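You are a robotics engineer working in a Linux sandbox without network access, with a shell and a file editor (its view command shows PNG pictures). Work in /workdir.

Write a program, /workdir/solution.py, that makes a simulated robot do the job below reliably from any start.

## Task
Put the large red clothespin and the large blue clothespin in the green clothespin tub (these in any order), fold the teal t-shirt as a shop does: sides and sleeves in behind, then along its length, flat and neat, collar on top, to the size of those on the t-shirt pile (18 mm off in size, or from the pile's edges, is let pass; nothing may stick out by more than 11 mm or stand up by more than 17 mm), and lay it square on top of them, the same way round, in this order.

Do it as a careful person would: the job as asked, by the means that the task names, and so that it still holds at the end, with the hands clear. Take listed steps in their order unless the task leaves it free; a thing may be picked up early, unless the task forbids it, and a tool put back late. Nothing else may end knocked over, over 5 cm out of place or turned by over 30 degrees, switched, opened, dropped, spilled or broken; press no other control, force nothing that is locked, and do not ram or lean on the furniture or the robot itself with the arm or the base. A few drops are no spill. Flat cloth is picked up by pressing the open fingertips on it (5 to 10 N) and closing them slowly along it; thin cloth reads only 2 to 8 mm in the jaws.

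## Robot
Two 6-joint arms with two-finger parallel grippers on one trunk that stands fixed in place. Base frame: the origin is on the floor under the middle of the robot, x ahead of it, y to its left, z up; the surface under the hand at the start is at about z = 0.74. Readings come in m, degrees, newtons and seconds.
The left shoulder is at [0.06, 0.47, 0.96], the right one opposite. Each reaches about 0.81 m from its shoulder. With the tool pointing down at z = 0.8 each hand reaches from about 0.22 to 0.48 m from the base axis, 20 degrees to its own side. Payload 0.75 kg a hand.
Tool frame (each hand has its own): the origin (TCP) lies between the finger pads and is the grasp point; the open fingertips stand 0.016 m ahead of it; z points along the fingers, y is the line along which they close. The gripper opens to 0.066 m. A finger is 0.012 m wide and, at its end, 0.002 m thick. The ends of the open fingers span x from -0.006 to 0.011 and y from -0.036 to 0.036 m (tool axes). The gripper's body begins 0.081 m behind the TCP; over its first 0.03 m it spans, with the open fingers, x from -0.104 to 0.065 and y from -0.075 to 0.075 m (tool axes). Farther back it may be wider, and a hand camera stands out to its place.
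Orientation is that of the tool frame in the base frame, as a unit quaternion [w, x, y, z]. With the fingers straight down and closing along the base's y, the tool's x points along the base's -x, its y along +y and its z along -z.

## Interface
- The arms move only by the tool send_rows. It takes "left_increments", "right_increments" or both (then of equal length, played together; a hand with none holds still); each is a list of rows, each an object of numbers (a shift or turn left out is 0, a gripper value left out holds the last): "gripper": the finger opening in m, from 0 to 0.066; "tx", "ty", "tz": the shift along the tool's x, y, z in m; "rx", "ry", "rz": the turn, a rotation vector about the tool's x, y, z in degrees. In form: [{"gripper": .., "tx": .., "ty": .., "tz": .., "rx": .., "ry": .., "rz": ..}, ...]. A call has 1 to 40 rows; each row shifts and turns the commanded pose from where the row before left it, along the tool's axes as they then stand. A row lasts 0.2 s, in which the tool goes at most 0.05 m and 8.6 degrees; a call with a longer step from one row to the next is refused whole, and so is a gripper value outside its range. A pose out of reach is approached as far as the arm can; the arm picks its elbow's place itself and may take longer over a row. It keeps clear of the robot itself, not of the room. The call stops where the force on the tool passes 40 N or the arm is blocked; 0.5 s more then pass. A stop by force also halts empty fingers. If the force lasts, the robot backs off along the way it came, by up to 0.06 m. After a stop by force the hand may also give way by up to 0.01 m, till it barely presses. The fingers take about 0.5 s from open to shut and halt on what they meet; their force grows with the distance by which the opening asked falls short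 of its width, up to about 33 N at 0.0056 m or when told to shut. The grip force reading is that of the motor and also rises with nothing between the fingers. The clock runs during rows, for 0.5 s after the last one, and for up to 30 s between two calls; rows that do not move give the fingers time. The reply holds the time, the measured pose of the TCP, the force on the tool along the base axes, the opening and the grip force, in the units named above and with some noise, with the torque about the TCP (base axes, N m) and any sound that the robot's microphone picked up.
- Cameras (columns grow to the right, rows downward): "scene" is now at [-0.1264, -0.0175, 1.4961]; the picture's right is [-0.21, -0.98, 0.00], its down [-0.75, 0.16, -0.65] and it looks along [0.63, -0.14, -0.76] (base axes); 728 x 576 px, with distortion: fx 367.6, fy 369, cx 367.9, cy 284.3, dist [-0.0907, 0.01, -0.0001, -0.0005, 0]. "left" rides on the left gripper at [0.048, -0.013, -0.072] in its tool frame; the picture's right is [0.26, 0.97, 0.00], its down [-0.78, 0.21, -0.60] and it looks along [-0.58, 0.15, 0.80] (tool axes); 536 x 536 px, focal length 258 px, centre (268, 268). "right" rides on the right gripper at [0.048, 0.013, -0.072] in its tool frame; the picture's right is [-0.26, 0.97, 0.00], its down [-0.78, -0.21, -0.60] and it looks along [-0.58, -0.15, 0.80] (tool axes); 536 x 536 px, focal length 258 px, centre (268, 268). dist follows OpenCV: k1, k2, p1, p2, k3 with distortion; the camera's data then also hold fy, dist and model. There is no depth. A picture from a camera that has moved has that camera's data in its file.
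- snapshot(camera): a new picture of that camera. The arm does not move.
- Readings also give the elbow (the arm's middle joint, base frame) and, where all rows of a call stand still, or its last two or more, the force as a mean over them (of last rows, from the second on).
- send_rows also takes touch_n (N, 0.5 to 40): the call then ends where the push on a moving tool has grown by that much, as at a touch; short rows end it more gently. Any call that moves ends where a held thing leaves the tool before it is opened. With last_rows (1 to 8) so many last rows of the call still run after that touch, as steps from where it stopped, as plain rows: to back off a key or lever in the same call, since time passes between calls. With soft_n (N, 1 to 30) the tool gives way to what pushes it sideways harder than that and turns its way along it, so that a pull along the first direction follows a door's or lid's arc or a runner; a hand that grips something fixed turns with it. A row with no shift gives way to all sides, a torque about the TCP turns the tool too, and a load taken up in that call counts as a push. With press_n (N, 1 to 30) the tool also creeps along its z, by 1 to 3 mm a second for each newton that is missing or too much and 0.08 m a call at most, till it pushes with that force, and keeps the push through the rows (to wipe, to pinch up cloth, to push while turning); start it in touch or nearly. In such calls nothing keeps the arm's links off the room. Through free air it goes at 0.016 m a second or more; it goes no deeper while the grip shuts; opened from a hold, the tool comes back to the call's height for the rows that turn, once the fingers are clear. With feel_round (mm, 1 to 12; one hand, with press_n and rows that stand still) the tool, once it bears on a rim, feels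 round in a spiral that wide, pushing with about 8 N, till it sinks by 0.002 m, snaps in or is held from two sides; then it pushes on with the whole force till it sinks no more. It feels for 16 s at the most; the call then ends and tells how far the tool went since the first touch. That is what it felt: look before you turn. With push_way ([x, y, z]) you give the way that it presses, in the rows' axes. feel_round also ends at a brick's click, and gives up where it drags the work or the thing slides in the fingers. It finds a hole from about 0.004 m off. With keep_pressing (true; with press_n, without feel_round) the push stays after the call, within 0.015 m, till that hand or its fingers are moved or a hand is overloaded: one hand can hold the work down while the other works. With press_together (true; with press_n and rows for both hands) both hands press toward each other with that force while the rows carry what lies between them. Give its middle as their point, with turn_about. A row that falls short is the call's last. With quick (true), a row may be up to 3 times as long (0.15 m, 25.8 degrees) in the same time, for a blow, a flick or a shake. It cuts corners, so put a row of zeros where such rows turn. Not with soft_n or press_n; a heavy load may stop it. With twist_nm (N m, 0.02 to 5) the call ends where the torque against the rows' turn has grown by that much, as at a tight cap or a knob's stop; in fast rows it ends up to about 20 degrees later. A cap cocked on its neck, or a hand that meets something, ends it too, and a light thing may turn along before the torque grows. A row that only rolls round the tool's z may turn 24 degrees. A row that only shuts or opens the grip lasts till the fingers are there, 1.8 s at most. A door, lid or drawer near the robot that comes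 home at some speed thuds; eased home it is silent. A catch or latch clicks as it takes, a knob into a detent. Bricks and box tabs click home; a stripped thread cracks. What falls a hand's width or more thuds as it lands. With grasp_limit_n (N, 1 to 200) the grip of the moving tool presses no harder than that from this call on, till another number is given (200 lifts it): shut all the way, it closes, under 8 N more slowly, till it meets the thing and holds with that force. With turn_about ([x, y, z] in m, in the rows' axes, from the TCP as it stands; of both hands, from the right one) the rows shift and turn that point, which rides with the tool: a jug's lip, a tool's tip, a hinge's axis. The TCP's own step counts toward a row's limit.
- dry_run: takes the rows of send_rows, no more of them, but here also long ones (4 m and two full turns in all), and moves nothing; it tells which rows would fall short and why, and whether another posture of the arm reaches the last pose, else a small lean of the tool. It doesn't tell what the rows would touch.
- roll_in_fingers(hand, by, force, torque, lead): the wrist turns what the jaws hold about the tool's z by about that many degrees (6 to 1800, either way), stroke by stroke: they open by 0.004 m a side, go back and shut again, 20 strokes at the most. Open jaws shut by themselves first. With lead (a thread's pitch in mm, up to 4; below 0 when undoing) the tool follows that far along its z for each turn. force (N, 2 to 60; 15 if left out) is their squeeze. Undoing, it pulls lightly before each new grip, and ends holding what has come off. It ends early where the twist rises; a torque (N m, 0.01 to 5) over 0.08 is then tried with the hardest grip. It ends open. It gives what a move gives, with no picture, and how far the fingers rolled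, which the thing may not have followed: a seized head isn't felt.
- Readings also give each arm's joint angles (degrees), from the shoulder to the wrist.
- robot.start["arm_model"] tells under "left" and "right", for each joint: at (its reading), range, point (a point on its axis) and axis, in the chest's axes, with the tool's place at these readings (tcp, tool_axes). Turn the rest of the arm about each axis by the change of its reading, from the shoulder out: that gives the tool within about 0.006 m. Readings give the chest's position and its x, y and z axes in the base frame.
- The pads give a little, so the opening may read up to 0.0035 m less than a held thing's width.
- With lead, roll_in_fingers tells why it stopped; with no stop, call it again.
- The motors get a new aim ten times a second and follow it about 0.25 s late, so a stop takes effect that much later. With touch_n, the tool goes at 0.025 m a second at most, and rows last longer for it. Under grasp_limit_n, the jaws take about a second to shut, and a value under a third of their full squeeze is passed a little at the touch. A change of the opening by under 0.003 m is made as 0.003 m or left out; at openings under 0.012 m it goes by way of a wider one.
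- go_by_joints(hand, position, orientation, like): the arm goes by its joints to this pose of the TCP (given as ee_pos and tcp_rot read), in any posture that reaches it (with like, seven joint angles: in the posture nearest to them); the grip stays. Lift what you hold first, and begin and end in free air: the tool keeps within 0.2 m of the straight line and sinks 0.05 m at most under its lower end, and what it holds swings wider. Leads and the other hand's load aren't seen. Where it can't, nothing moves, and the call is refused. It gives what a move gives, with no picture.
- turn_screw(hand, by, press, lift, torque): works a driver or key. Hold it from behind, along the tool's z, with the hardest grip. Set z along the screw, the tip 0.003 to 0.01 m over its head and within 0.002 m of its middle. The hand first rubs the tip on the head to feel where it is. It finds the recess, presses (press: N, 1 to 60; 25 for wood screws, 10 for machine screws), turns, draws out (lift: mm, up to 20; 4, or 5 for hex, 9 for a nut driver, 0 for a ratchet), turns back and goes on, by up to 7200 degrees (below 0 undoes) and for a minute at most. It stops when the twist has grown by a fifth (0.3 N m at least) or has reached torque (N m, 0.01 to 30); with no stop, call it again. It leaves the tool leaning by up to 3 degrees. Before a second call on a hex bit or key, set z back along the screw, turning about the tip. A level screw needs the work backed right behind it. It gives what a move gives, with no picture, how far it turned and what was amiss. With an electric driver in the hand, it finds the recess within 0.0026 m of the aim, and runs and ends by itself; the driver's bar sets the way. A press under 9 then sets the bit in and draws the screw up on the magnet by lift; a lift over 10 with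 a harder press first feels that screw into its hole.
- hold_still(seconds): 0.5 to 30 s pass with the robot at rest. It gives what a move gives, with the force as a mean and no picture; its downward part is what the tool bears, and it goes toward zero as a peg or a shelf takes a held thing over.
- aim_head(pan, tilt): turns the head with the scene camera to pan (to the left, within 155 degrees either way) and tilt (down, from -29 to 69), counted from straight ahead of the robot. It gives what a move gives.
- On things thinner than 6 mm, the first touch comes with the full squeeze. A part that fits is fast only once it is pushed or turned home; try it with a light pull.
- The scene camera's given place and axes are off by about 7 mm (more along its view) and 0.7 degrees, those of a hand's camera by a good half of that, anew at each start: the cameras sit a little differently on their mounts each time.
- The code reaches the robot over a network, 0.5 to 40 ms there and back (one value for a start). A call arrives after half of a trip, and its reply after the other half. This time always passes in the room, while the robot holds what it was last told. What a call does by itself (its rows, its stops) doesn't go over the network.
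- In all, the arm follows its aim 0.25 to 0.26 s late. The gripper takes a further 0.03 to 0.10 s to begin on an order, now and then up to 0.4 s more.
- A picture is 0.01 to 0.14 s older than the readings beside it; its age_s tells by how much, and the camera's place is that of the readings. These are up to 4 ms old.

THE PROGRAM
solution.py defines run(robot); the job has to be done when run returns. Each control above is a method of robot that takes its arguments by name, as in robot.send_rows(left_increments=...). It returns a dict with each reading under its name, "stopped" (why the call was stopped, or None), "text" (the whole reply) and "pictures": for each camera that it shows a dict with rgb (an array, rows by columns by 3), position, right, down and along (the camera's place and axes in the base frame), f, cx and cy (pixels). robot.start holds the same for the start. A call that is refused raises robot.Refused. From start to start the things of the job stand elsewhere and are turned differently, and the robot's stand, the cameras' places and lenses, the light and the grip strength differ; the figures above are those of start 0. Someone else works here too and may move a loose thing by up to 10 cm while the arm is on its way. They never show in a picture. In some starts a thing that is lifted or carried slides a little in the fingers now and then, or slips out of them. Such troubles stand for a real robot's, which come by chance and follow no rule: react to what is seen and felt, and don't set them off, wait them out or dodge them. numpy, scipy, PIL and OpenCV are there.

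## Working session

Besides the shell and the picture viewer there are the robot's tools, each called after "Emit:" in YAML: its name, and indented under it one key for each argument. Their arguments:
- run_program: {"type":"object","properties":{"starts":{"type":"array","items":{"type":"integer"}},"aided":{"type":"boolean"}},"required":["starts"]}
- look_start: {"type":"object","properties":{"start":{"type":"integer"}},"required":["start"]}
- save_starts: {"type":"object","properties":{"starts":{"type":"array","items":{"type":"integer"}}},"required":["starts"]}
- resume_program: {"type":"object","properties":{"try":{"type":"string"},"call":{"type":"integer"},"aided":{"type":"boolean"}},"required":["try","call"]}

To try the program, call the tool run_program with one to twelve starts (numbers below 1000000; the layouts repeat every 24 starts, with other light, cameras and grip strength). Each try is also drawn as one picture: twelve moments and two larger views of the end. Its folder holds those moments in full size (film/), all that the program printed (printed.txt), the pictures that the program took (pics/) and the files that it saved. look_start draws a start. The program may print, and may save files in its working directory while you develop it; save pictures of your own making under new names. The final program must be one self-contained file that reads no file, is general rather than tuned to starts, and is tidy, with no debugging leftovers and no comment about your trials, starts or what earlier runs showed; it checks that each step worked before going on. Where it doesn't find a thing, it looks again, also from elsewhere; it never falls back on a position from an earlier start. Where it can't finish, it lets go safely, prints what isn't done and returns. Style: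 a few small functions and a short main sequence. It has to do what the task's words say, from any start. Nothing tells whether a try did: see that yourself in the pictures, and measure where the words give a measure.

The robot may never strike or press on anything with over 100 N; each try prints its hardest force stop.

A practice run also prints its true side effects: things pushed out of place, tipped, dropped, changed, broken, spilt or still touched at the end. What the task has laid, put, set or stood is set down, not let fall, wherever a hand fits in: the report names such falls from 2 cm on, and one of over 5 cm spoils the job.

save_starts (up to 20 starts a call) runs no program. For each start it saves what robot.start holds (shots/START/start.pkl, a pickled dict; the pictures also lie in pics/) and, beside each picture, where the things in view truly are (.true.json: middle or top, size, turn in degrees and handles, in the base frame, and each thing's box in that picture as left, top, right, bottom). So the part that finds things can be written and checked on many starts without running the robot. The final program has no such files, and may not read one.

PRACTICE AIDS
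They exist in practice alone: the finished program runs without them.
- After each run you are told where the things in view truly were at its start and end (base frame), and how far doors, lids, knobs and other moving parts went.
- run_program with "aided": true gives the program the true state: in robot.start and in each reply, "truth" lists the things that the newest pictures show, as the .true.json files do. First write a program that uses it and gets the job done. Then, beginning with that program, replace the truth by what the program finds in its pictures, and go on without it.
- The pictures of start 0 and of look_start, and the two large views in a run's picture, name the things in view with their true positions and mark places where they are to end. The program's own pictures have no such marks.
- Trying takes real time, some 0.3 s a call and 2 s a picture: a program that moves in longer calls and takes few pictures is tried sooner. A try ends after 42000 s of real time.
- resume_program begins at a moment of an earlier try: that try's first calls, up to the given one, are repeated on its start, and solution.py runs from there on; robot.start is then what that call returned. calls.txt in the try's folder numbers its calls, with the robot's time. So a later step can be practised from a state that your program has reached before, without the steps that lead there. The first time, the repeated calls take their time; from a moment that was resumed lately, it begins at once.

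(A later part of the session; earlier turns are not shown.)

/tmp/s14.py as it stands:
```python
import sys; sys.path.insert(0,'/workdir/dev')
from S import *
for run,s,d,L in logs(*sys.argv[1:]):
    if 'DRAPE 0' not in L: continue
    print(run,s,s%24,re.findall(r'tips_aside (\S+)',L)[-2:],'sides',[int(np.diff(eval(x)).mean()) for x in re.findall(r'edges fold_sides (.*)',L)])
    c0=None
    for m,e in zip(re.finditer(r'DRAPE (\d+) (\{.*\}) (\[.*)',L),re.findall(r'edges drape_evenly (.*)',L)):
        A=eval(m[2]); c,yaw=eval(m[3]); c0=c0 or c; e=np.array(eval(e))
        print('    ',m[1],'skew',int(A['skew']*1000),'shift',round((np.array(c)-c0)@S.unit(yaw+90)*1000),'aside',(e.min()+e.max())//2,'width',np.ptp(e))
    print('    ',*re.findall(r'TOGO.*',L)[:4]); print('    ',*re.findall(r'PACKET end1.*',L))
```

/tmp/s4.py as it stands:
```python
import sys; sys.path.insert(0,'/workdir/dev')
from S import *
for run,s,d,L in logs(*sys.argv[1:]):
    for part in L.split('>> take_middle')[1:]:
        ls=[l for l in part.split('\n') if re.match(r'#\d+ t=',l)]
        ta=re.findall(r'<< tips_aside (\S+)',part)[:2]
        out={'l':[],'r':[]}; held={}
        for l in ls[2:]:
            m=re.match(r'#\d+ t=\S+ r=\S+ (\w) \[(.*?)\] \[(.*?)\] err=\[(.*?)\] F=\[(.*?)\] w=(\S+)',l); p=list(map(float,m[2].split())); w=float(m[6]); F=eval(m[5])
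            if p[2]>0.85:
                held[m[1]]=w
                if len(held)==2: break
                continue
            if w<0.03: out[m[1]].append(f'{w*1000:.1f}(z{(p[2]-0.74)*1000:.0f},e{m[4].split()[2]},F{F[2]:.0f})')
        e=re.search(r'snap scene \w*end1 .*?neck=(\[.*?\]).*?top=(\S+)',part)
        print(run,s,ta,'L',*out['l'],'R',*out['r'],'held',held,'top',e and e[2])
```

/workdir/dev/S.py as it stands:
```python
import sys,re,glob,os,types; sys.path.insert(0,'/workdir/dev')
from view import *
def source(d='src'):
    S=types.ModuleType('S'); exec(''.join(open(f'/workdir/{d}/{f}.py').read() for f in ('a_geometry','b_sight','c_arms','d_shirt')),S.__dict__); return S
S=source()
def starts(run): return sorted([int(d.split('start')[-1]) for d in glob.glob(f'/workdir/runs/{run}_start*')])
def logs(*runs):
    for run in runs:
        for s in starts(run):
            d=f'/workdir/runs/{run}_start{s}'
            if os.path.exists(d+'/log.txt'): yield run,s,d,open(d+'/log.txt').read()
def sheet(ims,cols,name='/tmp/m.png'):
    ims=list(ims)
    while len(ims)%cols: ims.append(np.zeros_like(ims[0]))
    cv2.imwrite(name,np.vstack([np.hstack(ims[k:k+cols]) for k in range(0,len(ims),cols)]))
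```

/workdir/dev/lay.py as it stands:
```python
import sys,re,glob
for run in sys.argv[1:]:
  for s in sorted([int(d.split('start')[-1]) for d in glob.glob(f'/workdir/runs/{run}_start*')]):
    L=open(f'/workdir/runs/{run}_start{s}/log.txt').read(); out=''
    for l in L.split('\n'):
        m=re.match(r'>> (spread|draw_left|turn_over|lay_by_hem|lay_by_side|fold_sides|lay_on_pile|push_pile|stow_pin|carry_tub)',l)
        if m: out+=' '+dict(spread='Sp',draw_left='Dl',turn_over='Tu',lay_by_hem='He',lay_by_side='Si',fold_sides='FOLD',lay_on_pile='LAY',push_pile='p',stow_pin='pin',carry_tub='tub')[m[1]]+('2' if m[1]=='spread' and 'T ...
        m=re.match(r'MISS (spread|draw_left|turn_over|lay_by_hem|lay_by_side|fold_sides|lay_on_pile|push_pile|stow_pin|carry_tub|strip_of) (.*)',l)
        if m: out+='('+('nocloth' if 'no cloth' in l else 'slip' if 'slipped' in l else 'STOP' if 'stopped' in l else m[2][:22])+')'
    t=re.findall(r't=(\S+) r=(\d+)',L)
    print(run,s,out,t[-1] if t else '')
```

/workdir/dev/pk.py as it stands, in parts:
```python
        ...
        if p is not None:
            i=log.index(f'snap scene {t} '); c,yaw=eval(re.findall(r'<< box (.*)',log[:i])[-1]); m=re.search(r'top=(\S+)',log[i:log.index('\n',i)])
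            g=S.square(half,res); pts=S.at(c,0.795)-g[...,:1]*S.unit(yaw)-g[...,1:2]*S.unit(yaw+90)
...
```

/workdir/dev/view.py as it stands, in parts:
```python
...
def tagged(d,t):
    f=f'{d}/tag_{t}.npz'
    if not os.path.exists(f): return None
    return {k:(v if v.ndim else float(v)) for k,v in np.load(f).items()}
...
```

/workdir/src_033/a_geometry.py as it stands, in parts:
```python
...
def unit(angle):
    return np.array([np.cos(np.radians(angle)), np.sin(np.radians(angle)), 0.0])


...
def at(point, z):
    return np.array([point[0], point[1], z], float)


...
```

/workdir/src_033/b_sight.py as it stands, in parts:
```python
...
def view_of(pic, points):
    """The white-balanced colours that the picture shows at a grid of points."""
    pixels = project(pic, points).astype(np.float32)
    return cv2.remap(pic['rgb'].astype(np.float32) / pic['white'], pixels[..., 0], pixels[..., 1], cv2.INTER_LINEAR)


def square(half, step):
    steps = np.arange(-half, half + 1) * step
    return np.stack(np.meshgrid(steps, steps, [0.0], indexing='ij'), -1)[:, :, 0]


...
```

Emit:
run_program:
  starts: [141,140,142,131,124,126,122,125,128,134,136,138]
  aided: true

```text
start 141: the program ran to its end; ended at 636 s after 278 calls; force stops 0; side effects: tee pile was pushed out of place; picture: runs/033_start141/film.png
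truly, at the start (base frame, m): large red clothespin middle [0.396, 0.128, 0.748], turned 42.0 degrees; peg tub top [0.639, 0.137, 0.744], turned -83.0 degrees; large blue clothespin middle [0.454, 0.251, 0.748], turned -148.0 degrees; teal t-shirt middle [0.517, -0.209, 0.768], its own corners (two of the hem, then the upper outer ends) [[0.53, -0.25, 0.743], [0.468, -0.25, 0.741], [0.503, -0.067, 0.741], [0.577, -0.274, 0.745]], the middle of its top edge [0.585, -0.242, 0.742], 22% lying open; green clothespin tub middle [0.639, 0.137, 0.76], turned -83.0 degrees
truly, at the end (base frame, m): large red clothespin middle [0.62, 0.132, 0.752], turned 113.0 degrees; peg tub top [0.642, 0.135, 0.744], turned -86.0 degrees; large blue clothespin middle [0.648, 0.122, 0.752], turned 96.0 degrees; teal t-shirt middle [0.555, -0.507, 0.793], its own corners (two of the hem, then the upper outer ends) [[0.687, -0.44, 0.797], [0.673, -0.57, 0.794], [0.604, -0.471, 0.787], [0.608, -0.524, 0.792]], the middle of its top edge [0.661, -0.523, 0.792], 27% lying open; folded orange t-shirt middle [0.567, -0.501, 0.771], turned -97.0 degrees; folded yellow t-shirt middle [0.576, -0.509, 0.75], turned -97.0 degrees
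Not done: the t-shirt (a crease stands up from the t-shirt)
Not done: putting the pile back (the pile is not where it stood)

start 140: the program ran to its end; ended at 316 s after 152 calls; force stops 0; side effects: none; picture: runs/033_start140/film.png
truly, at the start (base frame, m): large red clothespin middle [0.285, 0.12, 0.748], turned -59.0 degrees; peg tub top [0.571, 0.119, 0.744], turned -115.0 degrees; large blue clothespin middle [0.381, 0.124, 0.748], turned -80.0 degrees; teal t-shirt middle [0.467, -0.245, 0.768], its own corners (two of the hem, then the upper outer ends) [[0.464, -0.289, 0.743], [0.406, -0.266, 0.741], [0.504, -0.108, 0.741], [0.499, -0.327, 0.745]], the middle of its top edge [0.517, -0.301, 0.742], 22% lying open; green clothespin tub middle [0.571, 0.119, 0.76], turned -115.0 degrees
truly, at the end (base frame, m): large red clothespin middle [0.552, 0.141, 0.752], turned -119.0 degrees; peg tub top [0.567, 0.127, 0.744], turned -121.0 degrees; large blue clothespin middle [0.581, 0.125, 0.752], turned -122.0 degrees; teal t-shirt middle [0.417, -0.544, 0.792], its own corners (two of the hem, then the upper outer ends) [[0.555, -0.574, 0.787], [0.511, -0.644, 0.791], [0.431, -0.548, 0.788], [0.445, -0.57, 0.796]], the middle of its top edge [0.505, -0.592, 0.787], 30% lying open; folded orange t-shirt middle [0.427, -0.542, 0.771], turned -120.0 degrees; folded yellow t-shirt middle [0.437, -0.54, 0.75], turned -121.0 degrees; red shop towel middle [0.623, 0.676, 0.758], its own corners [[0.579, 0.685, 0.741], [0.543, 0.618, 0.755], [0.661, 0.527, 0.742], [0.641, 0.803, 0.741]], 33% lying open

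start 142: the program ran to its end; ended at 361 s after 157 calls; force stops 0; side effects: none; picture: runs/033_start142/film.png
truly, at the start (base frame, m): large red clothespin middle [0.352, 0.091, 0.748], turned 68.0 degrees; peg tub top [0.577, 0.123, 0.744], turned -116.0 degrees; large blue clothespin middle [0.413, 0.048, 0.748], turned -93.0 degrees; teal t-shirt middle [0.437, -0.235, 0.768], its own corners (two of the hem, then the upper outer ends) [[0.447, -0.277, 0.743], [0.385, -0.274, 0.741], [0.432, -0.093, 0.741], [0.492, -0.304, 0.745]], the middle of its top edge [0.502, -0.273, 0.742], 22% lying open
truly, at the end (base frame, m): large red clothespin middle [0.564, 0.135, 0.752], turned 69.0 degrees; peg tub top [0.576, 0.126, 0.744], turned -113.0 degrees; large blue clothespin middle [0.583, 0.129, 0.752], turned -115.0 degrees; teal t-shirt middle [0.43, -0.627, 0.793], its own corners (two of the hem, then the upper outer ends) [[0.557, -0.579, 0.793], [0.573, -0.668, 0.784], [0.46, -0.623, 0.788], [0.493, -0.651, 0.791]], the middle of its top edge [0.534, -0.661, 0.794], 28% lying open; folded orange t-shirt middle [0.436, -0.636, 0.771], turned -91.0 degrees; folded yellow t-shirt middle [0.447, -0.638, 0.75], turned -92.0 degrees; red shop towel middle [0.673, 0.626, 0.758], its own corners [[0.629, 0.635, 0.741], [0.593, 0.568, 0.755], [0.711, 0.477, 0.742], [0.691, 0.753, 0.741]], 33% lying open

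start 131: the program ran to its end; ended at 305 s after 142 calls; force stops 0; side effects: none; picture: runs/033_start131/film.png
truly, at the start (base frame, m): large red clothespin middle [0.256, 0.036, 0.748], turned -63.0 degrees; peg tub top [0.522, 0.044, 0.744], turned -114.0 degrees; large blue clothespin middle [0.375, 0.152, 0.748], turned -128.0 degrees; teal t-shirt middle [0.32, -0.222, 0.768], its own corners (two of the hem, then the upper outer ends) [[0.329, -0.264, 0.743], [0.267, -0.259, 0.741], [0.318, -0.08, 0.741], [0.373, -0.292, 0.745]], the middle of its top edge [0.384, -0.262, 0.742], 22% lying open; green clothespin tub middle [0.522, 0.044, 0.76], turned -114.0 degrees
truly, at the end (base frame, m): large red clothespin middle [0.491, 0.069, 0.752], turned -117.0 degrees; peg tub top [0.519, 0.045, 0.744], turned -117.0 degrees; large blue clothespin middle [0.536, 0.042, 0.752], turned -121.0 degrees; teal t-shirt middle [0.429, -0.619, 0.792], its own corners (two of the hem, then the upper outer ends) [[0.558, -0.56, 0.797], [0.564, -0.624, 0.791], [0.475, -0.595, 0.792], [0.464, -0.668, 0.796]], the middle of its top edge [0.532, -0.591, 0.804], 28% lying open; red shop towel middle [0.573, 0.627, 0.758], its own corners [[0.529, 0.635, 0.741], [0.493, 0.568, 0.755], [0.611, 0.478, 0.742], [0.59, 0.754, 0.741]], 33% lying open; folded orange t-shirt middle [0.437, -0.614, 0.771], turned -85.0 degrees; folded yellow t-shirt middle [0.451, -0.609, 0.75], turned -85.0 degrees

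start 124: the program ran to its end; ended at 603 s after 269 calls; force stops 0; side effects: none; picture: runs/033_start124/film.png
truly, at the start (base frame, m): large red clothespin middle [0.302, 0.197, 0.748], turned -70.0 degrees; peg tub top [0.554, 0.218, 0.744], turned -124.0 degrees; large blue clothespin middle [0.381, 0.116, 0.748], turned -107.0 degrees; teal t-shirt middle [0.47, -0.106, 0.768], its own corners (two of the hem, then the upper outer ends) [[0.484, -0.146, 0.743], [0.422, -0.149, 0.741], [0.45, 0.035, 0.741], [0.532, -0.168, 0.745]], the middle of its top edge [0.538, -0.137, 0.742], 22% lying open; green clothespin tub middle [0.554, 0.218, 0.76], turned -124.0 degrees
truly, at the end (base frame, m): large red clothespin middle [0.571, 0.193, 0.752], turned 48.0 degrees; peg tub top [0.561, 0.2, 0.744], turned -132.0 degrees; large blue clothespin middle [0.559, 0.204, 0.752], turned 49.0 degrees; teal t-shirt middle [0.418, -0.507, 0.792], its own corners (two of the hem, then the upper outer ends) [[0.553, -0.437, 0.79], [0.528, -0.548, 0.789], [0.481, -0.483, 0.788], [0.471, -0.542, 0.796]], the middle of its top edge [0.533, -0.494, 0.788], 27% lying open; folded orange t-shirt middle [0.426, -0.51, 0.771], turned -88.0 degrees; folded yellow t-shirt middle [0.439, -0.506, 0.75], turned -86.0 degrees; red shop towel middle [0.623, 0.726, 0.758], its own corners [[0.579, 0.735, 0.741], [0.543, 0.668, 0.755], [0.661, 0.577, 0.742], [0.641, 0.853, 0.741]], 33% lying open; green clothespin tub middle [0.561, 0.2, 0.76], turned -132.0 degrees

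start 126: the program ran to its end; ended at 526 s after 251 calls; force stops 0; side effects: none; picture: runs/033_start126/film.png
truly, at the start (base frame, m): large red clothespin middle [0.328, 0.131, 0.748], turned -88.0 degrees; peg tub top [0.586, 0.096, 0.744], turned -123.0 degrees; large blue clothespin middle [0.397, 0.207, 0.748], turned 88.0 degrees; teal t-shirt middle [0.536, -0.2, 0.768], its own corners (two of the hem, then the upper outer ends) [[0.551, -0.24, 0.743], [0.489, -0.244, 0.741], [0.513, -0.059, 0.741], [0.599, -0.261, 0.745]], the middle of its top edge [0.605, -0.23, 0.742], 22% lying open; green clothespin tub middle [0.586, 0.096, 0.76], turned -123.0 degrees
truly, at the end (base frame, m): large red clothespin middle [0.58, 0.101, 0.752], turned -126.0 degrees; peg tub top [0.591, 0.092, 0.744], turned -126.0 degrees; large blue clothespin middle [0.607, 0.082, 0.752], turned 47.0 degrees; teal t-shirt middle [0.426, 0.115, 0.749], its own corners (two of the hem, then the upper outer ends) [[0.344, 0.328, 0.742], [0.448, 0.375, 0.741], [0.393, -0.012, 0.749], [0.534, 0.025, 0.741]], the middle of its top edge [0.496, -0.091, 0.742], 49% lying open; folded orange t-shirt middle [0.526, -0.576, 0.771], turned -72.0 degrees; folded yellow t-shirt middle [0.539, -0.565, 0.75], turned -72.0 degrees
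Not done: the t-shirt (the sides are not folded in)

start 122: the program ran to its end; ended at 148 s after 100 calls; force stops 0; side effects: none; picture: runs/033_start122/film.png
truly, at the start (base frame, m): large red clothespin middle [0.337, 0.084, 0.748], turned -100.0 degrees; peg tub top [0.615, 0.159, 0.744], turned -80.0 degrees; large blue clothespin middle [0.461, 0.142, 0.748], turned -122.0 degrees; teal t-shirt middle [0.473, -0.277, 0.768], its own corners (two of the hem, then the upper outer ends) [[0.466, -0.319, 0.743], [0.411, -0.292, 0.741], [0.523, -0.143, 0.741], [0.498, -0.361, 0.745]], the middle of its top edge [0.518, -0.337, 0.742], 22% lying open; green clothespin tub middle [0.615, 0.159, 0.76], turned -80.0 degrees
truly, at the end (base frame, m): large red clothespin middle [0.661, 0.398, 0.752], turned -73.0 degrees; peg tub top [0.668, 0.407, 0.744], turned -76.0 degrees; large blue clothespin middle [0.694, 0.4, 0.752], turned -71.0 degrees; teal t-shirt middle [0.473, -0.277, 0.768], its own corners (two of the hem, then the upper outer ends) [[0.466, -0.319, 0.743], [0.411, -0.292, 0.741], [0.523, -0.143, 0.741], [0.498, -0.361, 0.745]], the middle of its top edge [0.518, -0.337, 0.742], 22% lying open; folded orange t-shirt middle [0.484, -0.687, 0.771], turned -75.0 degrees; folded yellow t-shirt middle [0.494, -0.674, 0.75], turned -77.0 degrees; green clothespin tub middle [0.668, 0.407, 0.76], turned -76.0 degrees; red shop towel middle [0.673, 0.626, 0.758], its own corners [[0.629, 0.635, 0.741], [0.593, 0.568, 0.755], [0.711, 0.477, 0.742], [0.691, 0.753, 0.741]], 33% lying open
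Not done: the t-shirt (nothing green is seen)
Not done: putting the tub back (nothing green is seen)

start 125: the program ran to its end; ended at 316 s after 146 calls; force stops 0; side effects: none; picture: runs/033_start125/film.png
truly, at the start (base frame, m): large red clothespin middle [0.282, 0.29, 0.748], turned 41.0 degrees; peg tub top [0.544, 0.256, 0.744], turned -117.0 degrees; large blue clothespin middle [0.383, 0.235, 0.748], turned 91.0 degrees; teal t-shirt middle [0.474, -0.177, 0.768], its own corners (two of the hem, then the upper outer ends) [[0.494, -0.215, 0.743], [0.433, -0.227, 0.741], [0.435, -0.04, 0.741], [0.544, -0.231, 0.745]], the middle of its top edge [0.546, -0.199, 0.742], 22% lying open; green clothespin tub middle [0.544, 0.256, 0.76], turned -117.0 degrees
truly, at the end (base frame, m): large red clothespin middle [0.572, 0.25, 0.752], turned 74.0 degrees; peg tub top [0.558, 0.264, 0.744], turned -106.0 degrees; large blue clothespin middle [0.547, 0.274, 0.752], turned -100.0 degrees; teal t-shirt middle [0.492, -0.485, 0.792], its own corners (two of the hem, then the upper outer ends) [[0.603, -0.402, 0.794], [0.619, -0.486, 0.792], [0.543, -0.476, 0.787], [0.544, -0.515, 0.796]], the middle of its top edge [0.601, -0.466, 0.788], 28% lying open; folded orange t-shirt middle [0.497, -0.488, 0.771], turned -81.0 degrees; folded yellow t-shirt middle [0.509, -0.48, 0.75], turned -82.0 degrees; green clothespin tub middle [0.558, 0.264, 0.76], turned -106.0 degrees; red shop towel middle [0.623, 0.727, 0.758], its own corners [[0.579, 0.735, 0.741], [0.543, 0.668, 0.755], [0.661, 0.578, 0.742], [0.64, 0.854, 0.741]], 33% lying open

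start 128: the program ran to its end; ended at 317 s after 149 calls; force stops 0; side effects: none; picture: runs/033_start128/film.png
truly, at the start (base frame, m): large red clothespin middle [0.302, 0.129, 0.748], turned 104.0 degrees; peg tub top [0.541, 0.194, 0.744], turned -76.0 degrees; large blue clothespin middle [0.419, 0.132, 0.748], turned -59.0 degrees; teal t-shirt middle [0.525, -0.199, 0.768], its own corners (two of the hem, then the upper outer ends) [[0.531, -0.242, 0.743], [0.47, -0.232, 0.741], [0.534, -0.057, 0.741], [0.574, -0.272, 0.745]], the middle of its top edge [0.586, -0.243, 0.742], 22% lying open; green clothespin tub middle [0.541, 0.194, 0.76], turned -76.0 degrees
truly, at the end (base frame, m): large red clothespin middle [0.52, 0.185, 0.752], turned 97.0 degrees; peg tub top [0.536, 0.186, 0.744], turned -83.0 degrees; large blue clothespin middle [0.551, 0.188, 0.752], turned -83.0 degrees; teal t-shirt middle [0.447, -0.604, 0.793], its own corners (two of the hem, then the upper outer ends) [[0.586, -0.585, 0.784], [0.562, -0.669, 0.789], [0.49, -0.596, 0.787], [0.487, -0.653, 0.798]], the middle of its top edge [0.562, -0.629, 0.791], 27% lying open; folded orange t-shirt middle [0.454, -0.607, 0.771], turned -104.0 degrees; folded yellow t-shirt middle [0.461, -0.615, 0.75], turned -105.0 degrees; red shop towel middle [0.673, 0.626, 0.758], its own corners [[0.629, 0.635, 0.741], [0.593, 0.568, 0.755], [0.711, 0.477, 0.742], [0.691, 0.753, 0.741]], 33% lying open; green clothespin tub middle [0.536, 0.186, 0.76], turned -83.0 degrees

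start 134: the program ran to its end; ended at 297 s after 142 calls; force stops 0; side effects: none; picture: runs/033_start134/film.png
truly, at the start (base frame, m): large red clothespin middle [0.257, 0.2, 0.748], turned -89.0 degrees; peg tub top [0.592, 0.27, 0.744], turned -51.0 degrees; large blue clothespin middle [0.337, 0.189, 0.748], turned -130.0 degrees; teal t-shirt middle [0.475, -0.059, 0.768], its own corners (two of the hem, then the upper outer ends) [[0.478, -0.102, 0.743], [0.418, -0.089, 0.741], [0.491, 0.082, 0.741], [0.519, -0.136, 0.745]], the middle of its top edge [0.533, -0.107, 0.742], 22% lying open; green clothespin tub middle [0.592, 0.27, 0.76], turned -51.0 degrees; folded orange t-shirt middle [0.453, -0.384, 0.771], turned -64.0 degrees; folded yellow t-shirt middle [0.46, -0.376, 0.75], turned -66.0 degrees
truly, at the end (base frame, m): large red clothespin middle [0.598, 0.258, 0.752], turned -33.0 degrees; peg tub top [0.604, 0.281, 0.744], turned -39.0 degrees; large blue clothespin middle [0.618, 0.297, 0.752], turned 146.0 degrees; teal t-shirt middle [0.453, -0.392, 0.792], its own corners (two of the hem, then the upper outer ends) [[0.566, -0.311, 0.783], [0.581, -0.361, 0.791], [0.485, -0.359, 0.794], [0.502, -0.433, 0.801]], the middle of its top edge [0.553, -0.359, 0.792], 28% lying open; folded orange t-shirt middle [0.456, -0.388, 0.771], turned -69.0 degrees; green clothespin tub middle [0.604, 0.281, 0.76], turned -39.0 degrees; folded yellow t-shirt middle [0.466, -0.383, 0.75], turned -70.0 degrees

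start 136: the program ran to its end; ended at 320 s after 147 calls; force stops 0; side effects: none; picture: runs/033_start136/film.png
truly, at the start (base frame, m): large red clothespin middle [0.306, 0.103, 0.748], turned -55.0 degrees; peg tub top [0.532, 0.129, 0.744], turned -114.0 degrees; large blue clothespin middle [0.276, 0.222, 0.748], turned -95.0 degrees; teal t-shirt middle [0.512, -0.122, 0.768], its own corners (two of the hem, then the upper outer ends) [[0.532, -0.16, 0.743], [0.471, -0.171, 0.741], [0.474, 0.015, 0.741], [0.582, -0.176, 0.745]], the middle of its top edge [0.584, -0.144, 0.742], 22% lying open; green clothespin tub middle [0.532, 0.129, 0.76], turned -114.0 degrees
truly, at the end (base frame, m): large red clothespin middle [0.534, 0.137, 0.752], turned -105.0 degrees; peg tub top [0.546, 0.124, 0.744], turned -108.0 degrees; large blue clothespin middle [0.561, 0.115, 0.752], turned -105.0 degrees; teal t-shirt middle [0.363, -0.551, 0.792], its own corners (two of the hem, then the upper outer ends) [[0.509, -0.497, 0.781], [0.49, -0.589, 0.795], [0.412, -0.529, 0.79], [0.396, -0.603, 0.795]], the middle of its top edge [0.473, -0.559, 0.801], 28% lying open; folded orange t-shirt middle [0.366, -0.552, 0.771], turned -93.0 degrees; folded yellow t-shirt middle [0.373, -0.553, 0.75], turned -93.0 degrees; red shop towel middle [0.623, 0.727, 0.758], its own corners [[0.579, 0.735, 0.741], [0.543, 0.668, 0.755], [0.661, 0.578, 0.742], [0.64, 0.854, 0.741]], 33% lying open

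start 138: the program ran to its end; ended at 352 s after 160 calls; force stops 0; side effects: none; picture: runs/033_start138/film.png
truly, at the start (base frame, m): large red clothespin middle [0.262, 0.069, 0.748], turned -87.0 degrees; peg tub top [0.461, 0.001, 0.744], turned -110.0 degrees; large blue clothespin middle [0.329, 0.073, 0.748], turned -135.0 degrees; teal t-shirt middle [0.411, -0.387, 0.768], its own corners (two of the hem, then the upper outer ends) [[0.424, -0.428, 0.743], [0.362, -0.428, 0.741], [0.395, -0.245, 0.741], [0.471, -0.451, 0.745]], the middle of its top edge [0.478, -0.42, 0.742], 22% lying open; green clothespin tub middle [0.461, 0.001, 0.76], turned -110.0 degrees
truly, at the end (base frame, m): large red clothespin middle [0.445, 0.002, 0.752], turned -101.0 degrees; peg tub top [0.471, -0.008, 0.744], turned -108.0 degrees; large blue clothespin middle [0.479, -0.008, 0.752], turned -98.0 degrees; teal t-shirt middle [0.368, -0.696, 0.793], its own corners (two of the hem, then the upper outer ends) [[0.477, -0.727, 0.783], [0.458, -0.791, 0.79], [0.407, -0.718, 0.786], [0.376, -0.769, 0.798]], the middle of its top edge [0.477, -0.747, 0.785], 28% lying open; red shop towel middle [0.573, 0.527, 0.758], its own corners [[0.529, 0.535, 0.741], [0.493, 0.468, 0.755], [0.611, 0.378, 0.742], [0.59, 0.654, 0.741]], 33% lying open; folded orange t-shirt middle [0.376, -0.704, 0.771], turned -120.0 degrees; folded yellow t-shirt middle [0.385, -0.705, 0.75], turned -121.0 degrees
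```

```bash
cd /workdir; python3 dev/lay.py 033; for d in runs/033_start*; do echo "== $d"; grep -h 'TOP\|OUT\|PACKET\|MISS\|snap scene end' $d/log.txt | sed 's/own=.*top=/top=/; s/\[\[.*//' | cut -c1-200; done; python3 /tmp/s4.py 033; python3 /tmp/s14.py 033
```

```text
033 122  pin pin tub(nothing green is seen) tub(nothing green is seen) tub(nothing green is seen) tub(nothing green is seen) tub(nothing green is seen) tub(nothing green is seen) ('147.4', '162')
033 124  pin pin tub Sp He Si- FOLD p p LAY(a part of the t-shirt ) p p Sp Tu He Si- Si FOLD p p LAY p p tub ('603.0', '5982')
033 125  pin pin tub Sp He Si- FOLD p p LAY p p tub ('316.0', '2914')
033 126  pin pin tub Sp He Si- FOLD p p LAY(the t-shirt hangs over) p p p Sp(nocloth) Sp Dl He Si- FOLD(the sides are not fold) tub ('525.9', '5498')
033 128  pin pin tub Sp He Si- FOLD p p LAY p p tub ('317.0', '2647')
033 131  pin pin tub Sp He Si- FOLD p p LAY p p tub ('304.6', '2448')
033 134  pin pin tub Sp He Si- FOLD p LAY p tub ('296.9', '2849')
033 136  pin pin tub Sp He Si- FOLD p p LAY p p tub ('319.8', '2769')
033 138  pin pin tub Sp He Si- FOLD p p p LAY p p p tub ('352.0', '3095')
033 140  pin pin tub Sp He Si- FOLD p p LAY p p tub ('315.9', '2630')
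033 141  pin pin tub Sp He Si- FOLD p p p LAY(the t-shirt does not l) p p Sp Tu He Si- FOLD p p LAY(a crease stands up fro) p p tub ('636.4', '6069')
033 142  pin pin tub Sp He Si- FOLD p p LAY p p p tub ('360.8', '3673')
== runs/033_start122
MISS carry_tub nothing green is seen
MISS carry_tub nothing green is seen
MISS carry_tub nothing green is seen
MISS carry_tub nothing green is seen
MISS carry_tub nothing green is seen
MISS carry_tub nothing green is seen
== runs/033_start124
TOP 0.818 bare 0.022
#122 snap scene end1 top=0.813 
PACKET end1 R [ -89 -100 -111 -119 -118] L [ 97  97 104 109 116] near [-125 -128 -134 -129 -126] far [126 109  98 104  99]
MISS lay_on_pile a part of the t-shirt sticks out
TOP 0.816 bare 0.022
#248 snap scene end2 top=0.811 
PACKET end2 R [ -87  -94 -101 -106 -109] L [ 99 101 112 118 113] near [-117 -122 -128 -127 -123] far [126 118 103 112 108]
OUT [-3.  6.  8. -2.]
== runs/033_start125
TOP 0.811 bare 0.021
#126 snap scene end1 top=0.811 
PACKET end1 R [ -95 -100 -101 -102 -104] L [103 105 110 110 113] near [-113 -115 -117 -115 -112] far [120 126 114 121 100]
OUT [-1. -5.  4. -5.]
== runs/033_start126
#134 snap scene end1 top=0.811 
PACKET end1 R [ -99 -105 -101 -102  -90] L [ 95  90  91 101  89] near [-114 -120 -131 -134 -134] far [111 119 106 114 103]
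MISS lay_on_pile the t-shirt hangs over the side of the pile
MISS pinch the fingers caught no cloth
MISS spread the fingers caught no cloth
MISS strip_of the sides are not folded in
== runs/033_start128
TOP 0.808 bare 0.019
#129 snap scene end1 top=0.813 
PACKET end1 R [ -99  -98  -98 -106  -96] L [ 94  95 106 113 113] near [-116 -121 -124 -118 -113] far [119 119 107 124 114]
OUT [-4.  1.  5. -6.]
== runs/033_start131
TOP 0.812 bare 0.019
#122 snap scene end1 top=0.811 
PACKET end1 R [ -99  -98 -106 -108 -108] L [ 91  88 102 107 104] near [-125 -127 -128 -121 -114] far [123 128 110 124 119]
OUT [ 3.  6. -2. -0.]
== runs/033_start134
TOP 0.806 bare 0.02
#125 snap scene end1 top=0.812 
PACKET end1 R [ -99 -101 -103 -106 -104] L [101  99  97  98 102] near [-112 -116 -118 -116 -115] far [124 124 119 127 128]
OUT [ 3. -4. -7. -3.]
== runs/033_start136
TOP 0.806 bare 0.017
#126 snap scene end1 top=0.812 
PACKET end1 R [ -93 -100 -104 -107 -107] L [100  98  98 100 105] near [-112 -116 -119 -117 -116] far [129 123 121 127 106]
OUT [ 6. -4. -4. -1.]
== runs/033_start138
TOP 0.808 bare 0.019
#135 snap scene end1 top=0.812 
PACKET end1 R [-101 -101  -99 -103 -106] L [ 99  97 103 102 111] near [-123 -126 -123 -118 -116] far [111 105 106 116 107]
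OUT [-9.  2. -3. -4.]
== runs/033_start140
TOP 0.812 bare 0.02
#132 snap scene end1 top=0.812 
PACKET end1 R [ -99 -106 -110 -115 -109] L [ 88  90 102 113  95] near [-110 -113 -121 -120 -117] far [124 118 114 118 116]
OUT [-4. -1.  3.  5.]
== runs/033_start141
TOP 0.821 bare 0.02
#133 snap scene end1 top=0.819 
PACKET end1 R [ -94  -97 -102 -105 -111] L [ 96 104 107 128 129] near [-123 -125 -127 -122 -117] far [113 106 103 112 114]
OUT [-8.  4. 19.  0.]
MISS lay_on_pile the t-shirt does not lie square on the pile
TOP 0.826 bare 0.02
#252 snap scene end2 top=0.825 
PACKET end2 R [-104 -107 -113 -113 -108] L [ 88  90 103 111 113] near [-113 -122 -128 -127 -125] far [117 117  97 120 115]
MISS lay_on_pile a crease stands up from the t-shirt
MISS put_pile_back the pile is not where it stood
MISS put_pile_back the pile is not where it stood
== runs/033_start142
TOP 0.816 bare 0.022
#134 snap scene end1 top=0.812 
PACKET end1 R [ -90  -92 -101 -106  -85] L [101 106 108 108 113] near [-113 -119 -122 -117 -112] far [123 120 114 103  89]
OUT [ 0. -1.  2. -4.]
033 124 ['0.012', '-0.011'] L 10.6(z26,e24,F18) 6.1(z32,e0,F1) 6.1(z26,e12,F10) 6.1(z28,e-5,F-3) R 4.0(z16,e9,F7) 4.0(z24,e-14,F-2) 4.0(z21,e2,F4) 8.4(z16,e15,F7) 7.2(z29,e-8,F0) held {'l': 0.0061, 'r': 0.007} top 0.813
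033 124 ['0.014', '-0.013'] L 7.8(z26,e23,F17) 7.4(z32,e0,F1) 7.4(z26,e12,F11) 7.4(z27,e-5,F-2) R 3.8(z17,e10,F4) 3.6(z20,e-16,F-4) 3.6(z20,e2,F4) 8.7(z16,e16,F7) 8.0(z32,e-4,F1) held {'l': 0.0068, 'r': 0.0072} top None
033 125 ['-0.003', '-0.01'] L 4.8(z16,e11,F9) 4.1(z35,e-1,F1) 4.1(z21,e3,F3) 7.8(z16,e17,F13) 7.5(z36,e0,F4) R 5.4(z22,e21,F10) 5.4(z28,e-4,F1) 5.4(z23,e10,F8) 5.4(z24,e-8,F-5) held {'l': 0.0075, 'r': 0.0054} top 0.811
033 126 ['-0.008', '0.005'] L 7.0(z23,e20,F15) 6.7(z33,e-1,F3) 6.7(z24,e8,F10) 6.7(z25,e-8,F-3) R 5.2(z25,e20,F7) 3.8(z30,e-5,F1) 3.8(z26,e8,F7) 6.7(z25,e25,F13) 6.4(z34,e-2,F2) held {'l': 0.0061, 'r': 0.0061} top 0.811
033 128 ['-0.008', '0.005'] L 6.6(z25,e22,F16) 4.4(z34,e0,F2) 4.4(z26,e11,F12) 7.0(z25,e28,F21) 6.4(z33,e0,F3) R 6.6(z25,e20,F12) 6.0(z29,e-7,F-2) 6.0(z27,e10,F8) 6.0(z28,e-8,F-3) held {'l': 0.0062, 'r': 0.0058} top 0.813
033 131 ['0.011', '-0.009'] L 7.5(z30,e28,F19) 6.9(z35,e3,F3) R 6.3(z19,e9,F8) 6.3(z26,e-13,F-3) held {'l': 0.0066, 'r': 0.0054} top 0.811
033 134 ['-0.011', '-0.002'] L 6.0(z18,e16,F11) 5.7(z31,e-1,F2) R 6.9(z27,e24,F12) 6.9(z32,e-1,F2) held {'l': 0.0055, 'r': 0.0064} top 0.812
033 136 ['-0.017', '0.006'] L 5.6(z16,e13,F11) 4.4(z32,e-1,F1) 4.4(z18,e4,F4) 8.9(z16,e19,F15) 4.4(z34,e2,F3) 4.4(z18,e4,F4) 10.0(z16,e26,F20) 5.6(z35,e3,F3) R 5.9(z26,e21,F12) 5.9(z35,e0,F2) 5.9(z26,e10,F8) 5.9(z28,e-7,F-2) 5.9(z26,e10,F8) 5.9(z28,e-7,F-4) held {'l': 0.0056, 'r': 0.0056} top 0.812
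033 138 ['-0.005', '0.003'] L 6.0(z26,e21,F16) 4.7(z37,e2,F1) 4.7(z27,e10,F9) 9.6(z25,e27,F18) 7.8(z38,e4,F3) R 7.0(z23,e13,F10) 7.0(z27,e-13,F0) 6.8(z24,e2,F8) 6.8(z25,e-15,F-6) held {'l': 0.0075, 'r': 0.0065} top 0.812
033 140 ['0.005', '-0.005'] L 6.6(z23,e19,F15) 6.2(z33,e0,F1) 6.2(z23,e8,F8) 6.2(z25,e-9,F-3) R 3.8(z19,e11,F6) 3.8(z22,e-16,F-4) 3.7(z21,e1,F6) 6.2(z19,e17,F8) 6.1(z30,e-8,F0) held {'l': 0.0061, 'r': 0.0056} top 0.812
033 141 ['0.003', '-0.001'] L 6.9(z24,e24,F15) 6.5(z33,e3,F1) R 5.1(z19,e14,F4) 5.1(z21,e-14,F-3) held {'l': 0.0063, 'r': 0.0048} top 0.819
033 141 ['0.004', '-0.002'] L 6.4(z23,e23,F13) 6.3(z35,e4,F2) 6.3(z24,e12,F7) 6.2(z25,e-5,F-4) R 4.2(z19,e18,F6) 4.1(z22,e-10,F-4) 4.0(z22,e8,F6) 10.9(z19,e24,F8) 6.7(z23,e-9,F-4) held {'l': 0.006, 'r': 0.0065} top None
033 142 ['0.011', '-0.014'] L 5.8(z22,e18,F14) 5.8(z32,e-2,F2) 5.8(z23,e7,F6) 5.8(z24,e-10,F-4) R 3.2(z19,e9,F7) 2.9(z24,e-16,F-2) 2.9(z22,e-1,F5) 7.2(z19,e15,F8) 6.5(z31,e-10,F0) held {'l': 0.0054, 'r': 0.0061} top 0.812
033 124 4 ['0.014', '-0.013'] sides [196, 192]
     0 skew 3 shift 0 aside -17 width 222
     1 skew -14 shift 0 aside -3 width 234
     2 skew 3 shift 6 aside -7 width 216
     3 skew -4 shift 6 aside 1 width 225
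     TOGO left -4 TOGO right 1 TOGO left -4 TOGO right 2
     PACKET end1 R [ -89 -100 -111 -119 -118] L [ 97  97 104 109 116] near [-125 -128 -134 -129 -126] far [126 109  98 104  99]
033 125 5 ['-0.003', '-0.01'] sides [198]
     0 skew 3 shift 0 aside 10 width 208
     1 skew 13 shift 0 aside -2 width 204
     2 skew 11 shift 0 aside -1 width 211
     TOGO left 31 TOGO right 11 TOGO left 15 TOGO right 2
     PACKET end1 R [ -95 -100 -101 -102 -104] L [103 105 110 110 113] near [-113 -115 -117 -115 -112] far [120 126 114 121 100]
033 126 6 ['-0.008', '0.005'] sides [191, 181, 178, 175, 186]
     0 skew 3 shift 0 aside -13 width 184
     1 skew -10 shift 0 aside -5 width 203
     2 skew -14 shift 0 aside 0 width 208
     TOGO left 16 TOGO right 27 TOGO left 5 TOGO right 5
     PACKET end1 R [ -99 -105 -101 -102  -90] L [ 95  90  91 101  89] near [-114 -120 -131 -134 -134] far [111 119 106 114 103]
033 128 8 ['-0.008', '0.005'] sides [194]
     0 skew 3 shift 0 aside 3 width 210
     1 skew 6 shift 0 aside 3 width 217
     TOGO left 12 TOGO right 9 TOGO left 3 TOGO right 2
     PACKET end1 R [ -99  -98  -98 -106  -96] L [ 94  95 106 113 113] near [-116 -121 -124 -118 -113] far [119 119 107 124 114]
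033 131 11 ['0.011', '-0.009'] sides [190]
     0 skew 3 shift 0 aside 16 width 217
     1 skew 19 shift 0 aside 1 width 216
     TOGO left 0 TOGO right 7 TOGO left 0 TOGO right 2
     PACKET end1 R [ -99  -98 -106 -108 -108] L [ 91  88 102 107 104] near [-125 -127 -128 -121 -114] far [123 128 110 124 119]
033 134 14 ['-0.011', '-0.002'] sides [198, 197]
     0 skew 3 shift 0 aside 4 width 201
     1 skew 7 shift 0 aside 1 width 207
     2 skew 9 shift 0 aside 2 width 208
     3 skew 11 shift 0 aside 1 width 208
     TOGO left 16 TOGO right 13 TOGO left 6 TOGO right 2
     PACKET end1 R [ -99 -101 -103 -106 -104] L [101  99  97  98 102] near [-112 -116 -118 -116 -115] far [124 124 119 127 128]
033 136 16 ['-0.017', '0.006'] sides [194]
     0 skew 3 shift 0 aside -3 width 204
     1 skew 0 shift 0 aside 0 width 210
     TOGO left 16 TOGO right 15 TOGO left 4 TOGO right 5
     PACKET end1 R [ -93 -100 -104 -107 -107] L [100  98  98 100 105] near [-112 -116 -119 -117 -116] far [129 123 121 127 106]
033 138 18 ['-0.005', '0.003'] sides [195]
     0 skew 3 shift 0 aside 11 width 203
     1 skew 15 shift 0 aside 5 width 214
     TOGO left 13 TOGO right 13 TOGO left 2 TOGO right 3
     PACKET end1 R [-101 -101  -99 -103 -106] L [ 99  97 103 102 111] near [-123 -126 -123 -118 -116] far [111 105 106 116 107]
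033 140 20 ['0.005', '-0.005'] sides [195]
     0 skew 3 shift 0 aside 2 width 218
     1 skew 5 shift 0 aside 4 width 226
     TOGO left 15 TOGO right 24 TOGO left 1 TOGO right 1
     PACKET end1 R [ -99 -106 -110 -115 -109] L [ 88  90 102 113  95] near [-110 -113 -121 -120 -117] far [124 118 114 118 116]
033 141 21 ['0.004', '-0.002'] sides [195, 194]
     0 skew 3 shift 0 aside -2 width 204
     1 skew 1 shift 0 aside 5 width 224
     2 skew 3 shift -15 aside 0 width 222
     TOGO left 9 TOGO right 6 TOGO left 3 TOGO right -1
     PACKET end1 R [ -94  -97 -102 -105 -111] L [ 96 104 107 128 129] near [-123 -125 -127 -122 -117] far [113 106 103 112 114]
033 142 22 ['0.011', '-0.014'] sides [188, 186, 190]
     0 skew 3 shift 0 aside 11 width 223
     1 skew 14 shift 0 aside -6 width 199
     2 skew 9 shift 0 aside -7 width 198
     3 skew 2 shift 0 aside 3 width 212
     TOGO left 6 TOGO right 10 TOGO left 3 TOGO right -2
     PACKET end1 R [ -90  -92 -101 -106  -85] L [101 106 108 108 113] near [-113 -119 -122 -117 -112] far [123 120 114 103  89]
```

```bash
cd /workdir; cat > dev/pk2.py <<'E'
"""pk2.py run…: all packets (end1, end2, …) in the pile's frame"""
from S import *
res=float(os.environ.get('RES',0.00075)); half=int(0.165/res); ims=[]
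for run,s,d,L in logs(*sys.argv[1:]):
    for m in re.finditer(r'snap scene (end\d)(.*)',L):
        c,yaw=eval(re.findall(r'<< box (.*)',L[:m.start()])[-1]); top=re.search(r'top=(\S+)',m[2])
        g=S.square(half,res); pts=S.at(c,0.795)-g[...,:1]*S.unit(yaw)-g[...,1:2]*S.unit(yaw+90)
        im=np.clip(S.view_of(tagged(d,m[1]),pts)*250,0,255).astype(np.uint8)[:,:,::-1].copy()
        a,b=int(0.122/res),int(0.1075/res)
        for y in (-a,a): im[half+y,half-b:half+b:4]=(255,0,255)
        for x in (-b,b): im[half-a:half+a:4,half+x]=(255,0,255)
        cv2.putText(im,f'{s} ({s%24}) {m[1]} {top and top[1]}',(2,13),0,0.45,(0,0,200),1,cv2.LINE_AA); ims.append(im)
sheet(ims,4)
E
python3 dev/pk2.py 033
```

```text
(no output)
```

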